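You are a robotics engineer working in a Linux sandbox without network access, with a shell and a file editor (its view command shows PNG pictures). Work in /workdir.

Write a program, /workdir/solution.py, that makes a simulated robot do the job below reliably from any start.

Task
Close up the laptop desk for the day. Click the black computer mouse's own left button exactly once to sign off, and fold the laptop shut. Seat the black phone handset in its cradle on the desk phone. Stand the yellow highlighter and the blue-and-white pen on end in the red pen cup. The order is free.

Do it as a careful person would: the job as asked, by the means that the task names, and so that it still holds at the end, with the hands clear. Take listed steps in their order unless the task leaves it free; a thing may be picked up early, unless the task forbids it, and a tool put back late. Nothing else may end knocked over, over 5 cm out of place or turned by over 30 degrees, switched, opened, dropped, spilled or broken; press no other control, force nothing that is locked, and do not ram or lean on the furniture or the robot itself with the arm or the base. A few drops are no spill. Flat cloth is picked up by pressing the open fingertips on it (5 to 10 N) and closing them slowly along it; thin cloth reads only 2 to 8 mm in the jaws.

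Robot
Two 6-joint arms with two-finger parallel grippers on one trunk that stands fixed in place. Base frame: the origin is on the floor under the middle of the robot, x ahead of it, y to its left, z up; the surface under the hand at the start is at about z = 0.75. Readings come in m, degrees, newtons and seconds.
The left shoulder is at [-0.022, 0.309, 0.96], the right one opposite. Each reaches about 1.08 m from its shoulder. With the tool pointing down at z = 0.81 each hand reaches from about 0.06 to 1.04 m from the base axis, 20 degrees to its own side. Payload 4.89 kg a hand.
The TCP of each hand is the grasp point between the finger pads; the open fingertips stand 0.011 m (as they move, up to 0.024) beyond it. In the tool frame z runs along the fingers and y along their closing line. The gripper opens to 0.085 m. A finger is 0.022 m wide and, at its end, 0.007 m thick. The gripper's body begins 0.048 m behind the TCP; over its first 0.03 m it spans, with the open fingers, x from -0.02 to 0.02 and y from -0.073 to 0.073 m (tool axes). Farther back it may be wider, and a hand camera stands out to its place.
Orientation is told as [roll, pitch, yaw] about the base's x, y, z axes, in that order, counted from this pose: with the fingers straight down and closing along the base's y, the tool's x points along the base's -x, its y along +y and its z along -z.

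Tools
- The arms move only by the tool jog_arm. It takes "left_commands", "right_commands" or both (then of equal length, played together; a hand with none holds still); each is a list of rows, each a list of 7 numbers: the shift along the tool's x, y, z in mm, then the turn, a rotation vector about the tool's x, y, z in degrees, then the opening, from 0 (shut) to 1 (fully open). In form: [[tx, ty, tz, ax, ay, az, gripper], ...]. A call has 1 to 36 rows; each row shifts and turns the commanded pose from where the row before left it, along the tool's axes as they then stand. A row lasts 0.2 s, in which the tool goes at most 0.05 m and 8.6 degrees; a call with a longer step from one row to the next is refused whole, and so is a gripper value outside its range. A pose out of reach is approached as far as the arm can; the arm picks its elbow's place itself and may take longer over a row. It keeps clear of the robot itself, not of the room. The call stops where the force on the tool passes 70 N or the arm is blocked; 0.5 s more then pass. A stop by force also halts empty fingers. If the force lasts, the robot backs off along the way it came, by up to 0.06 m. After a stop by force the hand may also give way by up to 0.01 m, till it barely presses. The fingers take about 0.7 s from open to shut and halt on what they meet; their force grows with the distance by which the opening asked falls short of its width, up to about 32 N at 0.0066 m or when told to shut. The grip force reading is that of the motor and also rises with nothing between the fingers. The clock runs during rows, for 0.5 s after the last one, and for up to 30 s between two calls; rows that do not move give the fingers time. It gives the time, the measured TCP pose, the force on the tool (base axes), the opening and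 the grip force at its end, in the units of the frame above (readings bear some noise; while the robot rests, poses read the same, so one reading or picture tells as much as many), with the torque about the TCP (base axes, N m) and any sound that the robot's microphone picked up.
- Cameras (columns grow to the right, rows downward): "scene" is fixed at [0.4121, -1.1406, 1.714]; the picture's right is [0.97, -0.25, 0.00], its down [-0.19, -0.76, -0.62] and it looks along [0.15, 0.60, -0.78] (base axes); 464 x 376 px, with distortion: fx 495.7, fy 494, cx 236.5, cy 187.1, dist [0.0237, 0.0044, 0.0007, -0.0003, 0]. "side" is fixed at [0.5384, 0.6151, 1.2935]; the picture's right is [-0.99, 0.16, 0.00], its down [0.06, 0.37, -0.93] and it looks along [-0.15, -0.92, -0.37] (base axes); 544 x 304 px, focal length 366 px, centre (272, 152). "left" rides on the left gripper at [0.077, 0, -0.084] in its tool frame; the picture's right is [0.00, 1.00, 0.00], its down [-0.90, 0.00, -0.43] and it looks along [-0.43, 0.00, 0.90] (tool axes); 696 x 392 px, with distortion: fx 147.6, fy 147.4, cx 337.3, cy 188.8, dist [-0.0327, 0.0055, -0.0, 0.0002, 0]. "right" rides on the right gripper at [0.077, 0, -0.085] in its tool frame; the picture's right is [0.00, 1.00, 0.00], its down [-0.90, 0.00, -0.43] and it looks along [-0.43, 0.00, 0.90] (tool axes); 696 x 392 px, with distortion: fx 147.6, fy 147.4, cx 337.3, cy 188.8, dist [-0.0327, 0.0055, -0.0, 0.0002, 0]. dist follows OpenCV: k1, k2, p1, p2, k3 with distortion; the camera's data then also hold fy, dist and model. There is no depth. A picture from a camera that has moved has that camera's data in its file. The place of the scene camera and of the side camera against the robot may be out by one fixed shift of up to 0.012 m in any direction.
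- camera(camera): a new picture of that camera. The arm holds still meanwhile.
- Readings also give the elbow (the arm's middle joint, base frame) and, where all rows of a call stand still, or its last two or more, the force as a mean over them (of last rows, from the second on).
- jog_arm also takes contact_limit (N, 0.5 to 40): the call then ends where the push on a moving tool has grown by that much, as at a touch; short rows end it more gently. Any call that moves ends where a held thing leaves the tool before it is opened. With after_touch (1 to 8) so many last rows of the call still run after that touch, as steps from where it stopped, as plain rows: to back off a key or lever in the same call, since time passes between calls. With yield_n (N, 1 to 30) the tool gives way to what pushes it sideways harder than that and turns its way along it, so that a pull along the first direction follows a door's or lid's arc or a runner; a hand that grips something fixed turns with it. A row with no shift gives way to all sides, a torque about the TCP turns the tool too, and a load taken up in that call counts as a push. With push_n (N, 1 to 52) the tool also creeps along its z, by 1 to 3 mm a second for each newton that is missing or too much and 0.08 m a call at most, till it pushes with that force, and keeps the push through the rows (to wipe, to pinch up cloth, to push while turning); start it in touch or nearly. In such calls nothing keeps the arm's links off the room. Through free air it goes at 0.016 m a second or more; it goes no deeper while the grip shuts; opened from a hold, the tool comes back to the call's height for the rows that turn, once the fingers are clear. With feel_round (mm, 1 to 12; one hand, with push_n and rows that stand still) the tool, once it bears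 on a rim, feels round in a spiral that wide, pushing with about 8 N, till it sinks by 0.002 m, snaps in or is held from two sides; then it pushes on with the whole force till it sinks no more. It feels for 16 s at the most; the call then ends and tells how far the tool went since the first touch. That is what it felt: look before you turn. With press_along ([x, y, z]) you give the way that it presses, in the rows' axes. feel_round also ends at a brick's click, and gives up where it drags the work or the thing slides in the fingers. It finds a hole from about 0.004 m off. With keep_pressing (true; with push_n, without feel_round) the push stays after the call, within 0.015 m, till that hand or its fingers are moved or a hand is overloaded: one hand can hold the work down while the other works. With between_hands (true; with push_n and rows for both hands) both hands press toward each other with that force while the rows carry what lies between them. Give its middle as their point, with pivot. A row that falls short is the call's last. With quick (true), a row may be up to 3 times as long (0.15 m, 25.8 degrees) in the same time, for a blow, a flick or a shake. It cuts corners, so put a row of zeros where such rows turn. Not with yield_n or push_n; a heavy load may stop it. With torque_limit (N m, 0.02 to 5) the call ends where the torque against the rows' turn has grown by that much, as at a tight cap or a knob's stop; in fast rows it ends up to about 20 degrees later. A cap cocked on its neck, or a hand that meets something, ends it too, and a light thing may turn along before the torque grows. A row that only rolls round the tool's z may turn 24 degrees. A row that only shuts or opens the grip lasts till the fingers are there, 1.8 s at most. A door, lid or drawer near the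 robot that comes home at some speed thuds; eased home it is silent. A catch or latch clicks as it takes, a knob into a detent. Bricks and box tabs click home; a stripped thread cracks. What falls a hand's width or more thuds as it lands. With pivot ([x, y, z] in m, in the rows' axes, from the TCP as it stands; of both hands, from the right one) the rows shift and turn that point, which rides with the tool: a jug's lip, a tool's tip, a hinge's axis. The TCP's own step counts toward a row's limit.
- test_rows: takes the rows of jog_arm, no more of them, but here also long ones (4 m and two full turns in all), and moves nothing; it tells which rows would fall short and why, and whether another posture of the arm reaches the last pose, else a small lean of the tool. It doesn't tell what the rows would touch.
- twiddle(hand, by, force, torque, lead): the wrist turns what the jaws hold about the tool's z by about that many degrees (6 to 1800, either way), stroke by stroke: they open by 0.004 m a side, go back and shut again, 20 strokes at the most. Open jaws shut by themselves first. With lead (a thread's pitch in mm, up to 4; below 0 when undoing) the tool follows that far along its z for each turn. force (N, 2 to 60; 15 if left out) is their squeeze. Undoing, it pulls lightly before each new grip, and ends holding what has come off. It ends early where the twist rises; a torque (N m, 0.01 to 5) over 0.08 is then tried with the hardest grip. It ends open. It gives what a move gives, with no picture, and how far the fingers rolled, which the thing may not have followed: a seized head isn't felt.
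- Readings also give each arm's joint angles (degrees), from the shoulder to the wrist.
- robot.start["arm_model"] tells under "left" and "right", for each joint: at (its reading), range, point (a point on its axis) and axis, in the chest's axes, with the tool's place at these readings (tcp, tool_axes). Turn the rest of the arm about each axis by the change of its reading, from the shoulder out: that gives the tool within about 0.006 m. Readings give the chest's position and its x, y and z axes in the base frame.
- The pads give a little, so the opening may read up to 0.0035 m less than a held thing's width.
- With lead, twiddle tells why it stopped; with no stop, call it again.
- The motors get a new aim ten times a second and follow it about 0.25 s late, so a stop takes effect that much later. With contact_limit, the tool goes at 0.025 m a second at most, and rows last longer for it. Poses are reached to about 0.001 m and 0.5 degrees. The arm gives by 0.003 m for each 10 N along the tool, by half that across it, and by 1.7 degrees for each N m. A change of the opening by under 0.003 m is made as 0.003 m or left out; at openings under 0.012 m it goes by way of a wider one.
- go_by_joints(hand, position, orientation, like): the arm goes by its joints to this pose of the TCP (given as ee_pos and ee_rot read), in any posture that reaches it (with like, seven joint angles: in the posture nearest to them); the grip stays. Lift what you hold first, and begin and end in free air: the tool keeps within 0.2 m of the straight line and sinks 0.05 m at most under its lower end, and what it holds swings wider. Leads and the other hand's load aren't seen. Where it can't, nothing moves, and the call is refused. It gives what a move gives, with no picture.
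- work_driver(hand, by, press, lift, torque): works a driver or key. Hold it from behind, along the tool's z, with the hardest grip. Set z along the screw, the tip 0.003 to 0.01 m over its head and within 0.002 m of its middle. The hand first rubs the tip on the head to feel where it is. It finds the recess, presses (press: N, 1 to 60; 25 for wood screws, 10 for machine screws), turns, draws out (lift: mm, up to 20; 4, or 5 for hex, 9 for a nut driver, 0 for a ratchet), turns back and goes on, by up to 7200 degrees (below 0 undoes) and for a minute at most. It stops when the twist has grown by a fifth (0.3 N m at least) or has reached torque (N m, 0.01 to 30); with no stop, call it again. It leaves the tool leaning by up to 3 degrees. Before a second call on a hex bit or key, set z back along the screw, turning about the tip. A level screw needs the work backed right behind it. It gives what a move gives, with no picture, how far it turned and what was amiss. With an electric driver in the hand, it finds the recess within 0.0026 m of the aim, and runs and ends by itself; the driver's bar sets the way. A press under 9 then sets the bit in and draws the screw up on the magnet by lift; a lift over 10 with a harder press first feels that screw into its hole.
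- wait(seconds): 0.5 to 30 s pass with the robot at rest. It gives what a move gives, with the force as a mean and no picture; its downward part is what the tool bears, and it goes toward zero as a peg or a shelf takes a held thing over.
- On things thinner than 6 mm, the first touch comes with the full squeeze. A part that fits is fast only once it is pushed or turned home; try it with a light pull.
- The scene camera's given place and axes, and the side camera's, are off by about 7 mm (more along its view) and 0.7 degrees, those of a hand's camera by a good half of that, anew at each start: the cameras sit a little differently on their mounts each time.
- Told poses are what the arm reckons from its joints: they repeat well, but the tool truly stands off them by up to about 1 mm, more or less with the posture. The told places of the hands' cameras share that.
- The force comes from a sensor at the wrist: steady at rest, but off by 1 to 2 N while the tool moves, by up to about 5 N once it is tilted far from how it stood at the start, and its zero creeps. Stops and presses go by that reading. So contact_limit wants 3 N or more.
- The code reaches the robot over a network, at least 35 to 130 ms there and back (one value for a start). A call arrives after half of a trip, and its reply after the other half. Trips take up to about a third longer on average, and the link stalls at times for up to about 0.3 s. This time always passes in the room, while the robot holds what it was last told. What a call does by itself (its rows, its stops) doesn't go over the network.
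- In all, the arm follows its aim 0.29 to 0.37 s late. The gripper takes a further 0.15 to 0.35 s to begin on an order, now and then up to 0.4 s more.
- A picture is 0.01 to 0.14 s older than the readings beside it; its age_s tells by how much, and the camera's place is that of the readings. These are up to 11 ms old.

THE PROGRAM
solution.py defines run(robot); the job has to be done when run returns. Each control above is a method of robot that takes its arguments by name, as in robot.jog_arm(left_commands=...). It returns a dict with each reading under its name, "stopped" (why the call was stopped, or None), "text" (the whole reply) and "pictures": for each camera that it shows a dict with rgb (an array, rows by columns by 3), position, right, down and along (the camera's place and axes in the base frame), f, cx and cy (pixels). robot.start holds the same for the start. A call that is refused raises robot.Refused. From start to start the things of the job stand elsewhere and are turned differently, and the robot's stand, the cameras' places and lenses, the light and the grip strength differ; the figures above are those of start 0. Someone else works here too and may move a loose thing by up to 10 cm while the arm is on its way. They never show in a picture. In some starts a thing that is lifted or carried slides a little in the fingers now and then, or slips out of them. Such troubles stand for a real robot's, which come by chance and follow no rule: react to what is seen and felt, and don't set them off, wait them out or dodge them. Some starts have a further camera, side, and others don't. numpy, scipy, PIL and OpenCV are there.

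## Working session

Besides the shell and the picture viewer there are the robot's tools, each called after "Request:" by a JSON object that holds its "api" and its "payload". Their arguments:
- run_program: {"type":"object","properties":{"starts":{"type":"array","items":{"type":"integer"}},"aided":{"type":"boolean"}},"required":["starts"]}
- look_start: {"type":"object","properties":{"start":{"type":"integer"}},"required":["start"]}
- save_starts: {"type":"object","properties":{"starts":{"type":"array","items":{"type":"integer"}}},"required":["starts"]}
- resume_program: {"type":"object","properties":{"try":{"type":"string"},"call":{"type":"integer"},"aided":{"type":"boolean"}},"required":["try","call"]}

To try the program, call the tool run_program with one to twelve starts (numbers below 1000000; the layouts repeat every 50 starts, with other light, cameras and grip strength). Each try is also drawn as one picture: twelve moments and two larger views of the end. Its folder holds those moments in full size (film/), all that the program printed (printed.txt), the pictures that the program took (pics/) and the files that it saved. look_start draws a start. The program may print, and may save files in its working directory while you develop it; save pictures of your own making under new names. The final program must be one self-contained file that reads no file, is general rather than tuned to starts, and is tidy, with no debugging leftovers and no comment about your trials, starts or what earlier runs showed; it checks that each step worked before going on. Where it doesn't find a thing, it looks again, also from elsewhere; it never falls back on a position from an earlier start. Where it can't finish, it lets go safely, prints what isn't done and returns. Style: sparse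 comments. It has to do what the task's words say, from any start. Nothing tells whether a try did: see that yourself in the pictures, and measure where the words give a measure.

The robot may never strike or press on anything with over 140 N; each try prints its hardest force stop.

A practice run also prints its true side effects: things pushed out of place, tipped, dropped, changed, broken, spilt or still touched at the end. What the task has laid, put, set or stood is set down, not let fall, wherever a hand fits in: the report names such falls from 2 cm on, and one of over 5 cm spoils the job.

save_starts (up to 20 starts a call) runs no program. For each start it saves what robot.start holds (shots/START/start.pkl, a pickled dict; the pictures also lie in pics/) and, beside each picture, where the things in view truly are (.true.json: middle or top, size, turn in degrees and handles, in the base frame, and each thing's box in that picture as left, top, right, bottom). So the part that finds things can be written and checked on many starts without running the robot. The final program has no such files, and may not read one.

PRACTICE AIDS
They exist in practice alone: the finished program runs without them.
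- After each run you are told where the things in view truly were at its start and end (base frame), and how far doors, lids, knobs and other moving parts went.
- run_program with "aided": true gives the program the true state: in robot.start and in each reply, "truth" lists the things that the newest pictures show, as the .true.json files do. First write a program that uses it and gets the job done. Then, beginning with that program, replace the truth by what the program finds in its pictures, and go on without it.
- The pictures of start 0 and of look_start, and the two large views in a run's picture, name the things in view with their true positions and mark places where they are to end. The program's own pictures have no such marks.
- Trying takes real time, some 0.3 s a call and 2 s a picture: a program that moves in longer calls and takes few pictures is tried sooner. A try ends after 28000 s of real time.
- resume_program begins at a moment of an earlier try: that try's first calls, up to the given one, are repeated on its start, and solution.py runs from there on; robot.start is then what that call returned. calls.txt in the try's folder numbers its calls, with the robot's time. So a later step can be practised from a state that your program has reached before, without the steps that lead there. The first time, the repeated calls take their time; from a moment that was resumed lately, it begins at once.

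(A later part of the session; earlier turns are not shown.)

```bash
cd /workdir && ls && wc -l src/*.py && cat build.sh && cat src/job.py
```

```text
build.sh
exp
log.txt
old
pics
runs
shots
solution.py
src
start0
tools
v
  309 src/core.py
   79 src/debug.py
  315 src/desk.py
   48 src/fake_eye.py
  452 src/job.py
   13 src/probe.py
  134 src/view.py
  127 src/vision.py
 1477 total
#!/bin/sh
# build.sh [harness ...]: the clean program, plus optional debug harness files from src/
cd /workdir; cat src/core.py src/view.py src/vision.py src/desk.py src/job.py > solution.py
for h in "$@"; do cat src/$h.py >> solution.py; done


# ---------------------------------------------------------------- grasps

HOVER, JAW_PLAY = 0.06 * UP, 0.024
# Tilts of the fingers, and how far from the head they take hold. The highlighter is shorter than the cup is deep.
HEAD_GRASPS = {HIGHLIGHTER: ((60, 50), [0.014]), PEN: ((40, 30, 20, 10), [PEN.half[2] - PEN_HOLD]),
               HANDSET: ((45, 35, 25, 15), (0.055, 0.04))}

# The tool's pose in the stick's frame, and the width between the jaws.
Grasp = namedtuple("Grasp", "tool width")


def lying(T):
    return abs(T[2, 2]) < 0.7


def side_grasps(stick, T, tilts, depths, ends=(1,), rolls=(180,)):
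    """Takes a lying stick from the side of one end, with a corner of the pads down at the desk."""
    for end, roll, tilt, depth in product(ends, rolls, tilts, depths):
        along = -end * T[:3, 2]
        width, height = (2 * abs(axis @ T[:3, :3]) @ stick.half for axis in (np.cross(UP, along), UP))
        R = pointing(bearing(along), tilt, roll)
        corner = T[:3, 3] - along * (stick.half[2] - depth) + (0.001 - height / 2) * UP
        tcp = corner - R @ (0.011 * np.cos(np.radians(roll)), 0, fingertip(width))
        if (tcp + R @ CAMERA)[2] > DESK + 0.03:
            yield Grasp(np.linalg.inv(T) @ pose(R, tcp), width)


def head_grasps(stick, T):
    return side_grasps(stick, T, *HEAD_GRASPS[stick])


def top_grasp(heading, tilt, roll=0):
    """Takes the standing handset near its head."""
    R = pointing(heading, tilt, roll)
    width = 2 * abs(R[:, 1]) @ HANDSET.half
    return Grasp(pose(R, (HANDSET.half[2] - 0.025) * UP - R @ (0, 0, fingertip(width) - 0.017)), width)


def on_end(stick, grasp, foot, heading, lean=0, toward=0):
    """The tool pose that stands a held stick on foot, with the fingers pointing along the heading."""
    up = grasp.tool[2, :3]
    ahead = UP - up[2] * up
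    ahead /= norm(ahead)
    R = turn(level(toward + 90), lean) @ turn(UP, heading) @ np.array([ahead, np.cross(up, ahead), up])
    return pose(R, foot - R @ apply(np.linalg.inv(grasp.tool), -stick.half[2] * UP))


def leaning(foot, side, back):
    R = turn(X, -side) @ turn(Y, -back)
    return pose(R, foot + HANDSET.half[2] * R[:, 2])


def best_first(options):
    return sorted(options, key=lambda option: -option[0])


# ---------------------------------------------------------------- the job

ATTEMPTS = 6
PARKED = pose(pointing(0), (0.42, 0.48, 1.2))
BUTTON = np.array([0.043, 0.019, 0.034])  # where the shut fingertips meet the mouse, in its frame
BESIDE_POCKET, OVER_RIM, OVER_CUP = -0.03, 0.008, 0.125
# Ways to stand in the cup: the side, counted from the fingers' heading, how far out the foot is, and the lean.
STANCES = {HIGHLIGHTER: [(0, 0.004, 14), (0, 0.01, 14)] + [(side, 0.012, 14) for side in (60, -60, 110, -110)],
           PEN: [(side, 0.019, 6) for side in range(0, 360, 45)]}
BACKED_OFF = pose(p=-0.05 * UP)
PECKS = ((0, 0), (0.004, 0), (-0.004, 0), (0, 0.004), (0, -0.004), (0.008, 0), (-0.008, 0),
         (0.004, 0.004), (-0.004, 0.004), (-0.004, -0.004), (0.004, -0.004))


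class Job:
    def __init__(self, robot):
        self.robot, self.arm = robot, Arm(robot)
        self.desk = Desk(robot, self.arm)
        self.held = self.taken_from = None
        self.handset_foot, self.tried = np.zeros(3), set()

    # ------------------------------------------------------------ carrying

    def approach_room(self, stick, T, grasp):
        goal = T @ grasp.tool
        return self.arm.path_clearance(line(goal, shifted(goal, HOVER)), opening=grasp.width + JAW_PLAY,
                                       ignore=(stick.name, "desk"))

    def can_carry(self, stick, T, grasp, goal):
        lifted = shifted(T @ grasp.tool, HOVER)
        return (self.arm.route(lifted, opening=grasp.width + JAW_PLAY) is not None and self.arm.route(
            goal, lifted, opening=grasp.width, load=stick.load(grasp.tool), ignore=(stick.name,)) is not None)

    def pick(self, stick, T, grasp):
        """Takes the stick at T and lifts it; gives the grasp as it came out."""
        arm, goal = self.arm, T @ grasp.tool
        arm.opening = grasp.width + JAW_PLAY
        if lying(T):
            for height in (0.115 * UP, HOVER):
                if CUP in self.desk.seen and arm.reach(shifted(goal, height)):
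                    self.desk.glimpse(CUP)
        arm.travel(shifted(goal, HOVER))
        self.desk.confirm(stick)
        if self.approach_room(stick, T, grasp) < 0.003:
            raise Setback("something has come in the way of the hand")
        ready = shifted(goal, 0.006 * lying(T) * UP)
        if not arm.move(ready, 0.005, contact_limit=5):
            raise Setback("the fingers met something beside the " + stick.name)
        arm.settle(ready)
        if lying(T):
            arm.lower(0.012, 3)
            arm.ease(0.0007 - goal[2, 2] * (fingertip(grasp.width) - fingertip(arm.opening)))
        self.held, self.taken_from, arm.load_width = stick, arm.pose, grasp.width
        arm.grip(0)
        if not 2 * stick.half[0] - 0.004 < arm.width < grasp.width + 0.01:
            raise Setback("the fingers missed the " + stick.name)
        grasp = Grasp(np.linalg.inv(T) @ arm.pose, arm.width)
        arm.load, arm.load_width = stick.load(grasp.tool), arm.width
        del arm.obstacles[stick.name]
        arm.move(shifted(arm.pose, HOVER))
        return grasp

    def let_go(self, gap, away):
        arm = self.arm
        self.held, arm.load = None, NO_LOAD
        arm.grip(arm.load_width + gap)
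        arm.move(shifted(arm.pose, away), 0.01)

    def set_down(self, place):
        arm = self.arm
        arm.travel(shifted(place, HOVER))
        if arm.move(shifted(place, 0.02 * UP), 0.005, contact_limit=4):
            arm.lower(0.03, 3)
        arm.ease()
        self.let_go(0.016, HOVER)

    def free_spot(self, stick):
        """The point of the desk before the arm that has most room round it, and room for the hand above it."""
        points = Grid((0.4, -0.75), (0.65, -0.3), 0.01).at(DESK + 0.005).reshape(-1, 3)
        shapes = [s for name, group in self.arm.obstacles.items() if name not in ("desk", stick.name) for s in group]
        rooms = [np.minimum(shape.distance(points), shape.distance(points + 0.22 * UP) - 0.12) for shape in shapes]
        return points[np.min(rooms, 0).argmax()] - 0.005 * UP

    def move_aside(self, stick, T, grasps, places_for):
        """Sets a stick down where the hand has most room, preferring earlier grasps; gives its new pose or None."""
        arm, options = self.arm, []
        for rank, grasp in enumerate(grasps):
            room, places = self.approach_room(stick, T, grasp), places_for(grasp)
            if room > 0.004:
                rooms = np.minimum(arm.clearance(places, grasp.width + JAW_PLAY, ignore=(stick.name, "desk")), 0.03)
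                scores = min(room, 0.02) + rooms - 0.00005 * arm.swing(T @ grasp.tool, places) - 0.0003 * rank
                options += [(score, grasp, place) for score, place, far in zip(scores, places, rooms) if far > 0.008]
        for _, grasp, place in best_first(options)[:20]:
            if self.can_carry(stick, T, grasp, shifted(place, HOVER)):
                goal = place @ np.linalg.inv(grasp.tool)
                self.set_down(goal @ self.pick(stick, T, grasp).tool)
                self.desk.expect(stick, goal)
                return goal

    def lay_aside(self, stick, T):
        """Lays a cornered stick on a free spot, turned so that the hand can get at its head; gives its new pose."""
        middle = self.free_spot(stick) + (T[2, 3] - DESK) * UP
        goals = [pose(turn(UP, yaw) @ T[:3, :3], middle) for yaw in range(0, 360, 30)]
        goals.sort(key=lambda goal: -self.approach_room(stick, goal, next(head_grasps(stick, goal))))
        grasps = side_grasps(stick, T, (0, 15, 30, 45), (stick.half[2], 0.02, 0.008), (1, -1), (180, 0))
        moved = self.move_aside(stick, T, grasps, lambda grasp: [goal @ grasp.tool for goal in goals[:3]])
        if moved is None:
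            raise Setback("there is no room to take the " + stick.name)
        return moved

    def recover(self):
        """Leaves the hand empty and clear of the desk."""
        arm = self.arm
        if self.held is HANDSET:
            self.handset_foot = arm.pose[:3, 3]
        try:
            if len(arm.load):
                arm.rise(min(0.05, max(TOUR_HEIGHT - arm.pose[2, 3], 0)))
                self.set_down(self.taken_from)
        except Setback:
            if len(arm.load):
                arm.load = NO_LOAD
                arm.lower(arm.pose[2, 3] - DESK, 3, 0.005)
        if self.held:
            self.let_go(0.012, HOVER)
        elif arm.pose[2, 3] < TOUR_HEIGHT - 0.1:
            arm.move(shifted(arm.pose, HOVER))

    # ------------------------------------------------------------ handset

    def cradle_way(self, grasp):
        """A score and the tool's poses beside, over and in the pocket. Leaning clears the copier and the plant."""
        ways = list(product((4, 6, 8, 10), (0, 2, 4), (0, 0.005, 0.01), (0, 2, 4)))
        stops = []
        for side, back, drop, more in ways:
            foot = POCKET_FLOOR + drop + 0.0003 * side
            offset = np.tan(np.radians((back, -side, 0))) * (POCKET_RIM - foot) / 2
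            stops.append([leaning((BESIDE_POCKET, 0, POCKET_RIM + 0.0003 * side), side, 0),
                          leaning((0, 0, POCKET_RIM + OVER_RIM), side, back + more), leaning(offset + foot * UP, side, back)])
        stops = self.desk[PHONE] @ np.array(stops) @ grasp.tool
        rooms = self.arm.clearance(stops.reshape(-1, 4, 4), 0.062, NO_LOAD, ("handset",)).reshape(-1, 3).min(1)
        scores = np.interp(rooms, (0, 0.005, 0.012), (0, 0.015, 0.022)) - np.array(ways) @ (0.001, 0.001, 0.6, 0.0005)
        scores[rooms < 0.001] = -1
        return scores.max(), stops[scores.argmax()]

    def cradle_grasp(self, T):
        """A pose of the standing handset and a grasp that leads from there to the cradle, or None."""
        options = []
        for tilt in range(12, 27, 2):
            grasp = top_grasp(0, tilt)
            score, (beside, _, seat) = self.cradle_way(grasp)
            for H in (T, T @ pose(turn(UP, 180))):
                room = self.approach_room(HANDSET, H, grasp)
                if room > 0.008 and score > -1:
                    swing = self.arm.swing(H @ grasp.tool, [seat])[0]
                    options.append((score + 0.5 * min(room, 0.025) - 0.00002 * swing, H, grasp, beside))
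        for _, H, grasp, beside in best_first(options):
            if self.can_carry(HANDSET, H, grasp, beside @ BACKED_OFF):
                return H, grasp

    def restand_handset(self, T):
        """Stands a fallen or cornered handset on a free spot; its head is the end that fell farther."""
        spot = self.free_spot(HANDSET)
        if T[:2, 2] @ (T[:3, 3] - self.handset_foot)[:2] < -0.001:
            T = T @ pose(turn(X, 180))
        grasps = head_grasps(HANDSET, T) if lying(T) else (
            top_grasp(heading, tilt, roll) for tilt, heading, roll in product((10, 25, 40, 55), range(0, 360, 90), (0, 180)))
        moved = self.move_aside(HANDSET, T, grasps, lambda g: [on_end(HANDSET, g, spot, yaw) for yaw in range(0, 360, 30)])
        if moved is None and not lying(T):
            raise Setback("there is no room to take the handset")
        self.handset_foot = apply(self.lay_aside(HANDSET, T) if moved is None else moved, -HANDSET.half[2] * UP)

    def lower_into_cradle(self, grasp):
        arm, phone = self.arm, self.desk[PHONE]
        score, (beside, entry, seat) = self.cradle_way(grasp)
        if score == -1 or abs(grasp.width - 2 * HANDSET.half[1]) > 0.004:
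            raise Setback("the handset sits badly in the fingers")
        arm.travel(beside @ BACKED_OFF)
        # A touch on the cradle's top tells how far the handset has slid in the fingers.
        if arm.move(beside, 0.003, contact_limit=4) and not arm.lower(0.01, 4):
            raise Setback("the cradle was not felt")
        slide = pose(p=max(arm.pose[2, 3] - beside[2, 3], 0) * grasp.tool[2, :3])
        entry, seat = entry @ slide, seat @ slide
        for u, v in PECKS:
            offset = phone[:3, :3] @ (u, v, 0)
            arm.rise(entry[2, 3] - arm.pose[2, 3])
            arm.settle(shifted(entry, offset))
            if arm.move(shifted(seat, offset), 0.0015, contact_limit=4):
                arm.lower(0.003, 4)
            if arm.pose[2, 3] < entry[2, 3] - OVER_RIM - 0.014:
                arm.ease()
                self.let_go(0.016, 0.055 * UP - 0.02 * phone[:3, 0])
                arm.obstacles["handset"] = HANDSET.solids(phone @ leaning(POCKET_FLOOR * UP, 0, 0))
                return
        raise Setback("the handset does not go into the pocket")

    def seat_handset(self):
        desk = self.desk
        if HANDSET in self.tried and desk.in_cradle():
            return
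        desk.find(PHONE)
        T, plan = desk.find(HANDSET), None
        if not lying(T):
            self.handset_foot, plan = T[:3, 3], self.cradle_grasp(T)
        if not plan:
            self.restand_handset(T)
            raise Setback("the handset had to be put on a free spot first")
        grasp = self.pick(HANDSET, *plan)
        self.tried.add(HANDSET)
        self.lower_into_cradle(grasp)
        if not desk.in_cradle():
            raise Setback("the handset does not stand in its cradle")

    # ------------------------------------------------------------ mouse

    def click_mouse(self):
        arm, desk = self.arm, self.desk
        if MAT not in desk.seen:
            desk.find(MAT)
        mouse = desk.find(MOUSE)
        arm.opening = 0
        presses = [mouse @ pose(pointing(heading), BUTTON + fingertip(0) * UP) for heading in (0, 180)]
        press = next((T for T in presses if arm.reach(shifted(T, 0.03 * UP))), None)
        if press is None:
            raise Setback("there is no room over the mouse")
        desk.confirm(MOUSE)
        clicks, limit = arm.clicks, 12 if MOUSE in self.tried else 7
        self.tried.add(MOUSE)
        if arm.move(shifted(press, 0.008 * UP), 0.005, contact_limit=4) and arm.clicks == clicks:
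            arm.settle(shifted(press, 0.008 * UP))
            arm.jog([[0, 0, 1.5, 0, 0, 0]] * 12 + [[0, 0, -10, 0, 0, 0]] * 3, contact_limit=limit, after_touch=3)
        arm.move(shifted(press, 0.05 * UP))
        if arm.clicks == clicks:
            raise Setback("the mouse did not click")

    # ------------------------------------------------------------ laptop

    def lid_stroke(self, offset, tilt, roll):
        """The side of the shut fingers bears on the lid's edge, which holds the base down; then their tips take over."""
        laptop, start = self.desk[LAPTOP], self.desk.lid_angle + 10
        R, lap, path = pointing(bearing(laptop[:3, 0]), tilt, roll), 0.018, []
        underside = -0.011 * np.sign(R[2, 0])
        for angle in np.linspace(start, 0, int(start / 1.5) + 2):
            by_edge = angle > 90 - tilt
            spot = apply(lid_frame(laptop, angle), (lap * (not by_edge) - LID_LENGTH, offset, LID_BACK))
            path.append(pose(R, spot - R @ (underside, 0, fingertip(0) - lap * by_edge)))

    def close_laptop(self):
        arm, desk = self.arm, self.desk
        desk.find(LAPTOP)
        arm.opening, options = 0, []
        for offset, tilt, roll in product(np.linspace(-0.12, 0.12, 9), (50, 40, 25), (0, 180)):
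            path = self.lid_stroke(offset, tilt, roll)
            room = arm.path_clearance(path[::3], ignore=("lid", "laptop"))
            if room > 0.008:
                options.append((min(room, 0.03) - 0.08 * abs(offset) + 0.001 * tilt, path))
        for _, path in best_first(options)[:6]:
            if arm.reach(shifted(path[0], 0.025 * UP)):
                break
        else:
            raise Setback("there is no room to fold the lid")
        desk.confirm(LAPTOP)
        if not arm.move(path[0], 0.005, contact_limit=8):
            raise Setback("the fingers met something behind the lid")
        arm.follow(path, contact_limit=40)
        for _ in range(3):
            gap = arm.pose[2, 3] - path[-1][2, 3]
            if gap > 0.02 or arm.force[2] > 45 or (arm.lower(0.008, 7) and gap < 0.003):
                break
        gap = arm.pose[2, 3] - path[-1][2, 3]
        arm.move(shifted(arm.pose, 0.05 * UP - 0.04 * path[-1][:3, 2]))
        desk.find(LAPTOP)
        if gap > 0.004 or desk.lid_angle > 8:
            raise Setback("the lid is still open")

    # ------------------------------------------------------------ pens

    def cup_places(self, stick, grasp):
        """Scores, tool poses and heights over the floor at which the held stick can be let go in the cup."""
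        arm, floor = self.arm, np.r_[self.desk[CUP][:2, 3], Cup.FLOOR + stick.half[0] / 4]
        places = [on_end(stick, grasp, floor + out * level(heading + side), heading, lean, heading + side)
                  for heading, (side, out, lean) in product(range(0, 360, 15), STANCES[stick])]
        drops = np.array([0, 0.003, 0.006, 0.009, 0.012, 0.03, 0.06, OVER_CUP])
        poses = [shifted(T, drop * UP) for T in places for drop in drops]
        opening, load, wall = grasp.width + 0.008, stick.load(grasp.tool), Cup(floor, hollow=True)
        tight = arm.clearance(poses, opening, load, ("cup", "desk", stick.name), [wall]).reshape(len(places), -1)
        wide = arm.clearance(poses, opening, NO_LOAD, ("cup", "cup contents", stick.name)).reshape(len(places), -1).min(1)
        for T, rooms, far in zip(places, tight, wide):
            rooms = np.minimum.accumulate(rooms[::-1])[::-1]
            fits = np.nonzero(rooms[:5] > 0.002)[0]
            if len(fits) and far > 0.012:
                drop = drops[fits[0]]
                yield min(far, 0.03) - 1.5 * drop + 2 * min(rooms[fits[0]], 0.006), shifted(T, drop * UP), drop

    def cup_grasp(self, stick, T):
        """A grasp that leads from T to the cup, or None."""
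        options = []
        for grasp in head_grasps(stick, T):
            room = self.approach_room(stick, T, grasp)
            places = list(self.cup_places(stick, grasp)) if room > 0.006 else []
            swings = self.arm.swing(T @ grasp.tool, [place for _, place, _ in places])
            options += [(score + min(room, 0.025) - 0.0001 * swing, grasp, place, drop)
                        for (score, place, drop), swing in zip(places, swings)]
        for _, grasp, place, drop in best_first(options)[:20]:
            if self.can_carry(stick, T, grasp, shifted(place, (OVER_CUP - drop) * UP)):
                return grasp

    def hover_over_cup(self, stick, grasp):
        arm = self.arm
        options = [(score - 0.0001 * arm.swing(arm.pose, [place])[0], place, drop)
                   for score, place, drop in self.cup_places(stick, grasp)]
        for _, place, drop in best_first(options)[:12]:
            if arm.reach(shifted(place, (OVER_CUP - drop) * UP)):
                return place, drop
        raise Setback("there is no room over the cup")

    def check_pen(self, grasp):
        """Holds the pen's tip before the cup; gives the grasp, or a new one if the pen has moved in the fingers."""
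        arm, tip = self.arm, np.linalg.inv(grasp.tool) @ pose(p=-PEN.half[2] * UP)
        rim, ahead = apply(self.desk[CUP], CUP.aim), level(bearing(arm.pose[:3, 2]))
        if any(arm.reach(shifted(arm.pose, rim + 0.02 * UP - back * ahead - (arm.pose @ tip)[:3, 3]))
               for back in (0.04, 0.02)):
            tool = self.desk.pen_in_hand(grasp.tool)
            if norm(apply(tool @ tip, np.zeros(3)) + PEN.half[2] * UP) > 0.007:
                arm.load = PEN.load(tool)
                return Grasp(tool, grasp.width)
        return grasp

    def lower_into_cup(self, stick, grasp):
        arm, desk = self.arm, self.desk
        for _ in range(5):
            cup, planned = desk[CUP], grasp
            place, drop = self.hover_over_cup(stick, grasp)
            if apart(desk.glimpse(CUP), cup) > 0.001:
                continue
            grasp = self.check_pen(grasp) if stick is PEN else grasp
            if grasp is not planned:
                continue
            over, standing = shifted(place, (OVER_CUP - drop) * UP), place @ np.linalg.inv(grasp.tool)
            arm.settle(over)
            if arm.move(shifted(place, 0.015 * UP), 0.005, contact_limit=3):
                arm.lower(0.015 if drop else 0.017, 3)
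            if arm.pose[2, 3] < place[2, 3] + 0.018 - drop:
                self.let_go(0.008, 0.05 * UP - 0.02 * place[:3, 2])
                arm.obstacles["cup contents"] += stick.solids(standing)
                return
            arm.move(over)
            arm.obstacles["cup contents"].append(Box(standing, -stick.half, stick.half * (1, 1, 0)))
        raise Setback("the %s does not go into the cup" % stick.name)

    def stand_in_cup(self, stick):
        desk = self.desk
        if desk.in_cup(stick):
            return
        T = desk.find(stick)
        desk.glimpse(CUP)
        grasp = self.cup_grasp(stick, T)
        if not grasp:
            self.lay_aside(stick, T)
            raise Setback("the %s had to be laid on a free spot first" % stick.name)
        self.lower_into_cup(stick, self.pick(stick, T, grasp))
        if not desk.in_cup(stick):
            raise Setback("the %s does not stand in the cup" % stick.name)

    # ------------------------------------------------------------ all of it

    def attempt(self, step):
        for _ in range(ATTEMPTS):
            try:
                step()
                return True
            except (Setback, self.robot.Refused) as trouble:
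                print("Setback:", trouble)
                self.recover()
        return False

    def start(self):
        self.arm.follow(line(self.arm.pose_of("left"), PARKED, 0.04), hand="left")
        self.desk.survey()

    def run(self):
        """What fails is tried again at the end, and the cup is then looked into once more."""
        steps = {"seat the handset": self.seat_handset, "click the mouse": self.click_mouse,
                 "shut the laptop": self.close_laptop}
        pens = {"stand the %s in the cup" % stick.name: partial(self.stand_in_cup, stick) for stick in (HIGHLIGHTER, PEN)}
        left = {**steps, **pens}
        for _ in range(2 if self.attempt(self.start) else 0):
            left = {name: step for name, step in {**left, **pens}.items() if not self.attempt(step)}
        print("Not done: " + ", ".join(left) if left else "All done.")


def run(robot):
    Job(robot).run()
```

```bash
cd /workdir && cat src/desk.py
```

```text
# ---------------------------------------------------------------- the things

# One way that a thing can look: its coloured parts, the support that proves it, and its own frame above the desk.
Look = namedtuple("Look", "parts least rest", defaults=[np.eye(4)])
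Sighting = namedtuple("Sighting", "margin frame look")


class Thing:
    """Sights are the heading, the angle from the vertical and the distance of each close look at its aim point."""

    def __init__(self, name, looks, yaws, sights, aim=(0, 0, 0), boxes=(), step=0.004):
        self.name, self.looks, self.yaws, self.step = name, looks, yaws, step
        self.sights, self.aim, self.boxes = sights, aim, boxes

    def solids(self, T):
        return [Box(T, low, high) for low, high in self.boxes]


class PenCup(Thing):
    def solids(self, T):
        return [Cup(T[:3, 3])]


class Stick(Thing):
    """A long thing. Its frame has z along it toward its head and y across its wider side."""

    def __init__(self, name, looks, yaws, sights, size, slack=0):
        self.half, self.slack = np.array(size) / 2, slack
        super().__init__(name, looks, yaws, sights, boxes=[(-self.half, self.half)])

    def load(self, grasp):
        """The room that it takes in the hand, with slack for sliding in the fingers."""
        return balls(np.linalg.inv(grasp), self.half + self.slack * UP, min(self.half[0], 0.007))


FLAT, ON_EDGE = np.c_[UP, -Y, X], np.c_[Y, UP, X]
POCKET_FLOOR, POCKET_RIM = 0.012, 0.042
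PEN_COLLAR, PEN_HOLD = 0.0238, 0.046  # from the pen's middle to its cap and to where it is held
LID_LENGTH, LID_BACK, HINGE = 0.215, 0.005, np.array([0.109, 0, 0.024])
LID = block((-LID_LENGTH, -0.175, 0), (0, 0.175, LID_BACK))
DOME = rings(*((0.014 + 0.0187 * np.sin(a), 0.0536 * np.cos(a), 0.0307 * np.cos(a)) for a in np.linspace(-0.7, 1.3, 7)))
PAD = np.vstack([rings((0.003, 0.04, 0.04)) + (x, y, 0) for x in (-0.05, 0.05) for y in (-0.07, 0.07)])
DISPLAY = np.array([(x, y, z) for x, z in ((0.037, 0.0792), (0.0601, 0.0891)) for y in (-0.1285, -0.0385)])
HANDSET_HEAD = block((-0.0117, -0.0216, 0.1), (0.0117, 0.0216, 0.148), 0.007)
SIGNAL_LIGHT = rings((0.0703, 0.0043, 0.0043)) + (0.0134, -0.1216, 0)

PHONE = Thing("phone",
              [Look([(block((-0.0887, -0.03, 0), (0.078, 0.03, POCKET_RIM)), "dark"), (DISPLAY, "pale"),
                     (SIGNAL_LIGHT, "pale")], 0.42)],
              range(-90, 91, 5), [(-50, 40, 0.27)], (0, -0.05, 0.05),
              [((-0.088, -0.03, 0), (0.08, 0.03, POCKET_RIM))]
              + [((x, -0.14, 0), (0.08, -0.032, z)) for x, z in ((-0.088, 0.055), (-0.04, 0.075), (0.01, 0.092))])
LAPTOP = Thing("laptop", [Look([(block((-0.106, -0.174, 0), (0.111, 0.174, top)), "dark")], 0.5) for top in (0.013, 0.028)],
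               range(-30, 31, 3), [(-60, 35, 0.38), (20, 30, 0.38)], (0, 0, 0.02),
               [((-0.11, -0.175, 0), (0.115, 0.175, 0.018))])
MAT = Thing("mat", [Look([(PAD, "dark")], 0.6)], range(-90, 90, 5), [(-80, 20, 0.3), (30, 20, 0.3)])
MOUSE = Thing("mouse", [Look([(DOME, "on mat", "off mat")], 0.2)],
              range(-80, 90, 10), [(-80, 20, 0.19), (30, 20, 0.19), (140, 20, 0.19)], (0, 0, 0.023),
              [((-0.053, -0.031, 0), (0.053, 0.031, 0.041))], 0.0025)
CUP = PenCup("cup", [Look([(rings((0, 0.031, 0.031), (0.1035, 0.0426, 0.0426)), "red")], 0.5)],
             [0], [(-150, 0, 0.2)], (0, 0, Cup.RIM - DESK))
STANDING = Look([(block((-0.0117, -0.0216, -0.002), (0.0117, 0.0216, 0.148), 0.007), "dark")], 0.42, pose(p=0.075 * UP))
HANDSET = Stick("handset",
                [STANDING,
                 Look([(block((-0.074, -0.0216, 0), (0.074, 0.0216, 0.0245), 0.007), "dark")], 0.68, pose(FLAT, 0.013 * UP)),
                 Look([(block((-0.074, -0.0117, 0), (0.074, 0.0117, 0.0445), 0.007), "dark")], 0.68, pose(ON_EDGE, 0.023 * UP))],
                range(0, 180, 10), [(-140, 25, 0.26), (-60, 25, 0.26), (-15, 0, 0.26), (30, 25, 0.26)],
                (0.026, 0.046, 0.15), 0.025)
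HIGHLIGHTER = Stick("highlighter",
                    [Look([(block((-0.0107, -side, 0), (0.0395, side, 2 * up - 0.0015)), "yellow"),
                           (block((-0.04, -side, 0), (-0.0107, side, 2 * up - 0.0015)), "dark")], 0.42, pose(R, up * UP))
                     for R, side, up in ((FLAT, 0.012, 0.008), (ON_EDGE, 0.008, 0.012))],
                    range(0, 360, 12), [(0, 10, 0.22)], (0.016, 0.024, 0.081))
PEN = Stick("pen",
            [Look([(block((PEN_COLLAR, -0.0048, 0.004), (0.07, 0.0048, 0.006)), "blue"),
                   (block((-0.059, -0.004, 0.004), (PEN_COLLAR, 0.004, 0.006)), "pale")], 0.6, pose(FLAT, 0.0048 * UP))],
            range(0, 360, 5), [(0, 10, 0.22)], (0.0095, 0.0095, 0.14))


def furniture(phone):
    """What stands round the work, placed from the desk phone."""
    copier = phone @ placed(-0.185, -0.141, 0, 0)
    desk = copier @ placed(0, 0, 0, 50)
    return [Box(copier, (0, -0.39, 0), (0.36, 0, 0.275)), Box(copier, (0.003, -0.39, 0), (0.36, -0.007, 0.288)),
            Box(copier, (-0.025, -0.33, 0), (0, -0.06, 0.12)), Box(copier, (-0.043, -0.365, 0.2), (0, -0.02, 0.265)),
            Box(copier, (0.012, -0.39, 0.27), (0.35, -0.053, 0.34)),  # paper stack
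            Box(desk, (0.365, -1, 0), (1, 2, 1)), Box(desk, (0.22, -1, 0.56), (1, 2, 1)),  # wall and shelf
            Box(desk, (-0.02, 0.09, 0.565), (0.4, 0.165, 0.7)),  # lamp
            Box(desk, (0.21, -0.4, 0), (0.4, -0.125, 0.44)),  # plant and its leaves
            Box(desk, (0.208, -0.2, 0.25), (0.4, -0.069, 0.37)), Box(desk, (0.228, -0.2, 0.165), (0.4, -0.074, 0.25)),
            Box(desk @ placed(-0.037, 0.393, 0, 17), (0, 0, 0), (0.155, 0.45, 0.025)),  # keyboard
            Box(desk @ placed(-0.24, -0.035, 0, 35), (-0.08, -0.02, 0), (0.08, 0.02, 0.06)),  # stapler
            Box(desk, (0.12, 0.44, 0), (0.34, 0.72, 0.035))]  # cables


def lid_frame(laptop, angle):
    """Origin on the hinge, -x along the lid, z out of its back."""
    return laptop @ pose(turn(Y, angle), HINGE)


def split_at_mat(views, mat):
    """The black mouse shows by its sheen on the mat and by its darkness beside it."""
    for view in views:
        inside = view.covered(apply(mat, PAD), -3) & np.isfinite(view.layers["log"])
        log, share = (cv2.GaussianBlur(np.float32(np.where(inside, a, 0)), (0, 0), 4) for a in (view.layers["log"], 1))
        view.layers["on mat"] = np.where(inside, 3 + (view.layers["log"] - log / (share + 1e-6)) / 0.13, np.nan)
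        view.layers["off mat"] = np.where(view.covered(apply(mat, PAD), 2), np.nan, view.layers["dark"])


def apart(A, B):
    return norm(A[:2, 3] - B[:2, 3])


# ---------------------------------------------------------------- keeping track

WORK_AREA = (0.2, -1.0), (1.05, 0.2)
TOUR = ((0.45, -0.56, 0, 0), (0.55, -0.52, -15, 35), (0.52, -0.46, -85, 25), (0.58, -0.42, -140, 20),
        (0.44, -0.28, -140, 25), (0.46, -0.12, 0, 0), (0.48, -0.3, 70, 25))
TOUR_HEIGHT, CAMERA = 1.04, np.array([0.077, 0, -0.084])
SWINGS = (0, 20, -20, 40, -40, 70, -70, 110, -110, 150, -150)


class Desk:
    """Finds things with the hand's camera and tells the arm where they are."""

    def __init__(self, robot, arm):
        self.robot, self.arm = robot, arm
        self.mount, self.lid_angle, self.tours = np.eye(4), None, 0
        self.seen, self.misses, self.doubts, self.cup_holds = {}, Counter(), {}, {}

    def __getitem__(self, thing):
        return self.seen[thing].frame @ self.seen[thing].look.rest

    def look(self):
        self.arm.jog([[0] * 6])
        return View(self.robot.camera(camera="right")["pictures"]["right"], self.arm.pose, self.arm.width, self.mount)

    def tour(self):
        """Pictures of the whole desk, from other sides each time."""
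        self.arm.open_if_empty()
        swing = SWINGS[self.tours % 3]
        self.tours += 1
        stops = (pose(pointing(heading + swing, tilt), (x, y, TOUR_HEIGHT)) for x, y, heading, tilt in TOUR)
        views = [self.look() for stop in stops if self.arm.reach(stop, 0.02)]
        if not views:
            raise Setback("there is no room to look round")
        return views

    def in_sight(self, eye, target):
        ray = np.linspace(eye, (eye + target) / 2, 8)
        return all(shape.distance(ray).min() > 0.025 for shape in self.arm.obstacles["furniture"])

    def close_views(self, target, sights, swing=0):
        self.arm.open_if_empty()
        views = []
        for heading, zenith, distance in sights:
            for more, farther in sorted(product(SWINGS, (0, 0.04, 0.09)), key=lambda way: abs(way[0]) + 800 * way[1]):
                R, ray = (pointing(heading + swing + more, tilt) for tilt in (zenith - 10, zenith))
                eye = target - (distance + farther) * ray[:, 2]
                if self.in_sight(eye, target) and self.arm.reach(pose(R, eye - R @ CAMERA), 0.02):
                    views.append(self.look())
                    break
        if not views:
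            raise Setback("there is no room for a close look")
        return views

    def survey(self):
        views = self.tour()
        self.mount = find_mount(views)
        for view in views:
            view.mount = self.mount
        for thing in (PHONE, LAPTOP, MAT, MOUSE, CUP, HANDSET, HIGHLIGHTER, PEN):
            if thing is not MOUSE or MAT in self.seen:
                best = self.sightings(thing, views)[0]
                if best.margin > (0 if thing in (PHONE, MAT) else -0.12):
                    self.note(thing, best, views)
            if PHONE not in self.seen:
                raise Setback("the desk phone is not in sight")

    def prepare(self, thing, views):
        if thing is MOUSE:
            split_at_mat(views, fit(views, MAT.looks[0].parts, self[MAT]))
        return views

    def vacant(self, thing, point):
        """Whether nothing else that is known takes up this point."""
        others = [shape for name, group in self.arm.obstacles.items() if name != thing.name for shape in group]
        return not isinstance(thing, Stick) or min(shape.distance(point) for shape in others) > 0

    def candidates(self, thing, look, views, grid):
        if thing in self.seen and self.seen[thing].look is look:
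            yield self.seen[thing].frame
        searches = [search(views, look.parts, grid, thing.yaws)]
        if look is STANDING:
            searches.append(search_post(views, grid))
        for frames in searches:
            yield from islice((T for T in frames if self.vacant(thing, (T @ look.rest)[:3, 3])), 12)

    def sightings(self, thing, views, near=None):
        """The likeliest places of a thing, best first; a positive margin proves one."""
        self.prepare(thing, views)
        near = self[MAT] if near is None and thing is MOUSE else near
        grid = Grid(*(WORK_AREA if near is None else near[:2, 3] + [[-0.17], [0.17]]), thing.step)
        rough, found = [], []
        for look in thing.looks:
            for T in self.candidates(thing, look, views, grid):
                T = fit(views, look.parts, T, reaches=(4, 2))
                rough.append(Sighting(support(views, look.parts, T) - look.least, T, look))
        for _, T, look in sorted(rough, key=lambda s: -s.margin)[:6]:
            T = fit(views, look.parts, T)
            found.append(Sighting(support(views, look.parts, T) - look.least, T, look))
        found.sort(key=lambda s: -s.margin)
        return [s for i, s in enumerate(found) if all(apart(s.frame, better.frame) > 0.04 for better in found[:i])]

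    def note(self, thing, sighting, views):
        if thing is PHONE and (PHONE not in self.seen or apart(self[PHONE], sighting.frame) < 0.02):
            self.arm.obstacles["furniture"] = furniture(sighting.frame)
        self.seen[thing] = sighting
        T = self[thing]
        self.arm.obstacles[thing.name] = thing.solids(T)
        if thing is LAPTOP:
            self.lid_angle = max(range(0, 130), key=lambda angle: support(views, [(LID, "dark")], lid_frame(T, angle)))
            self.arm.obstacles["lid"] = [Box(lid_frame(T, self.lid_angle), (-0.22, -0.175, -0.006), (0, 0.175, 0.006))]
        if thing is CUP:
            self.arm.obstacles["cup contents"] = [Box(T @ frame, -half, half) for frame, half in self.cup_holds.values()]

    def expect(self, stick, T):
        """Notes where the hand has put a stick."""
        look = min(stick.looks, key=lambda look: abs(look.rest[2, 3] + DESK - T[2, 3]))
        self.note(stick, Sighting(0, placed(*T[:2, 3], DESK, bearing(T[:3, :3] @ look.rest[0, :3])), look), [])

    def guesses(self, thing):
        if thing in self.seen:
            yield self[thing]
        for _, T, look in [s for s in self.sightings(thing, self.tour()) if s.margin > -0.2][:3]:
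            yield T @ look.rest

    def find(self, thing):
        """Measures a thing from close by; where it is gone, looks over the whole desk for it."""
        for guess in self.guesses(thing):
            for _ in range(3):
                views = self.close_views(apply(guess, thing.aim), thing.sights, SWINGS[self.misses[thing] % 5])
                best, *others = self.sightings(thing, views, guess)
                proven = best.margin > max([0] + [other.margin + 0.08 for other in others])
                aimed, guess = guess, best.frame @ best.look.rest
                if proven and apart(aimed, guess) < 0.03:
                    self.note(thing, best, views)
                    return guess
                self.misses[thing] += not proven
                if best.margin < -0.1:
                    break
        raise Setback("the %s is not in sight" % thing.name)

    def confirm(self, thing):
        """A last look before the hand closes in. A place that was doubted and then found again stands."""
        views, (_, T, look) = self.prepare(thing, [self.look()]), self.seen[thing]
        parts = [(apply(lid_frame(np.eye(4), self.lid_angle), LID), "dark")] if thing is LAPTOP else look.parts
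        now = fit(views, parts, T)
        if support(views, parts, now) < 0.4 or apart(now, T) > 0.008:
            if thing not in self.doubts or apart(self.doubts[thing], T) > 0.005:
                self.doubts[thing] = T
                raise Setback("the %s has moved" % thing.name)

    def glimpse(self, thing):
        """Where a thing stands now, seen from where the hand is; if it is gone, the hand goes to look and comes back."""
        arm, views, (_, T, look) = self.arm, [self.look()], self.seen[thing]
        best = self.sightings(thing, views, T)[0]
        if best.margin > 0 and apart(best.frame, T) > 0.006:
            self.note(thing, best, views)
        elif best.margin <= 0 and support(views, look.parts, T) < 0:
            here, opening = arm.pose, arm.opening
            arm.rise(0.06)
            self.find(thing)
            arm.opening = opening
            arm.reach(here)
        return self[thing]

    def in_cup(self, stick):
        """Looks straight into the cup and notes the room that is taken there; true if the stick is among it."""
        cup, view = self.find(CUP), self.look()
        self.cup_holds = {}
        for inmate, reach in ((HIGHLIGHTER, 0.039), (PEN, 0.055)):
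            top = Cup.FLOOR - DESK + 2 * inmate.half[2]
            points = Grid((-reach, -reach), (reach, reach), 0.002).at(top - 0.01)
            coloured = view.sample(inmate.looks[0].parts[0][1], apply(cup, points)) > 0.5
            spots = points[coloured & (norm(points[..., :2], axis=2) < reach), :2]
            if sum(norm(spots, axis=1) < 0.039) > 8 and self.sightings(inmate, [view], cup)[0].margin < 0:
                middle, size, yaw = cv2.minAreaRect(np.float32([(0, 0), *spots]))
                self.cup_holds[inmate] = placed(*middle, top / 2, yaw), np.r_[size, top] / 2
        self.note(CUP, self.seen[CUP], [view])
        return stick in self.cup_holds

    def pen_in_hand(self, tool):
        """The pen can slide or droop in the fingers. Its cap shows the one, and its tip before the cup the other."""
        view, held = self.look(), np.linalg.inv(tool)

        def across(layer, points):
            return view.sample(layer, apply(view.tool, np.array(points)[:, None] + np.outer(range(-3, 4), 0.001 * Y)))

        slides = np.arange(0.02, -0.006, -0.001)
        capped = np.median(across("blue", apply(held, np.outer(PEN_COLLAR - slides, UP))), 1) > 0.5
        slid, pivot = held @ pose(p=-slides[capped.argmax()] * UP), pose(p=apply(held, PEN_HOLD * UP))
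        trials = [pivot @ pose(turn(Y, angle)) @ np.linalg.inv(pivot) @ slid for angle in range(-35, 12)]
        pale, red, yellow = (across(layer, [apply(T, -0.068 * UP) for T in trials]) for layer in ("pale", "red", "yellow"))
        past_tip = ~((pale > 0.6) & (red < 1) & (yellow < 1)).any(1)
        return np.linalg.inv(trials[past_tip.argmax()]) if capped.any() and past_tip.any() else tool

    def in_cradle(self):
        """Whether the handset's head shows where it is when the handset stands in the pocket."""
        seated, parts = self[PHONE] @ pose(p=POCKET_FLOOR * UP), [(HANDSET_HEAD, "dark")]
        views = self.close_views(apply(seated, 0.08 * UP), [(-20, 50, 0.27)])
        now = fit(views, parts, seated)
        return support(views, parts, now) > 0.48 and apart(now, seated) < 0.012
```

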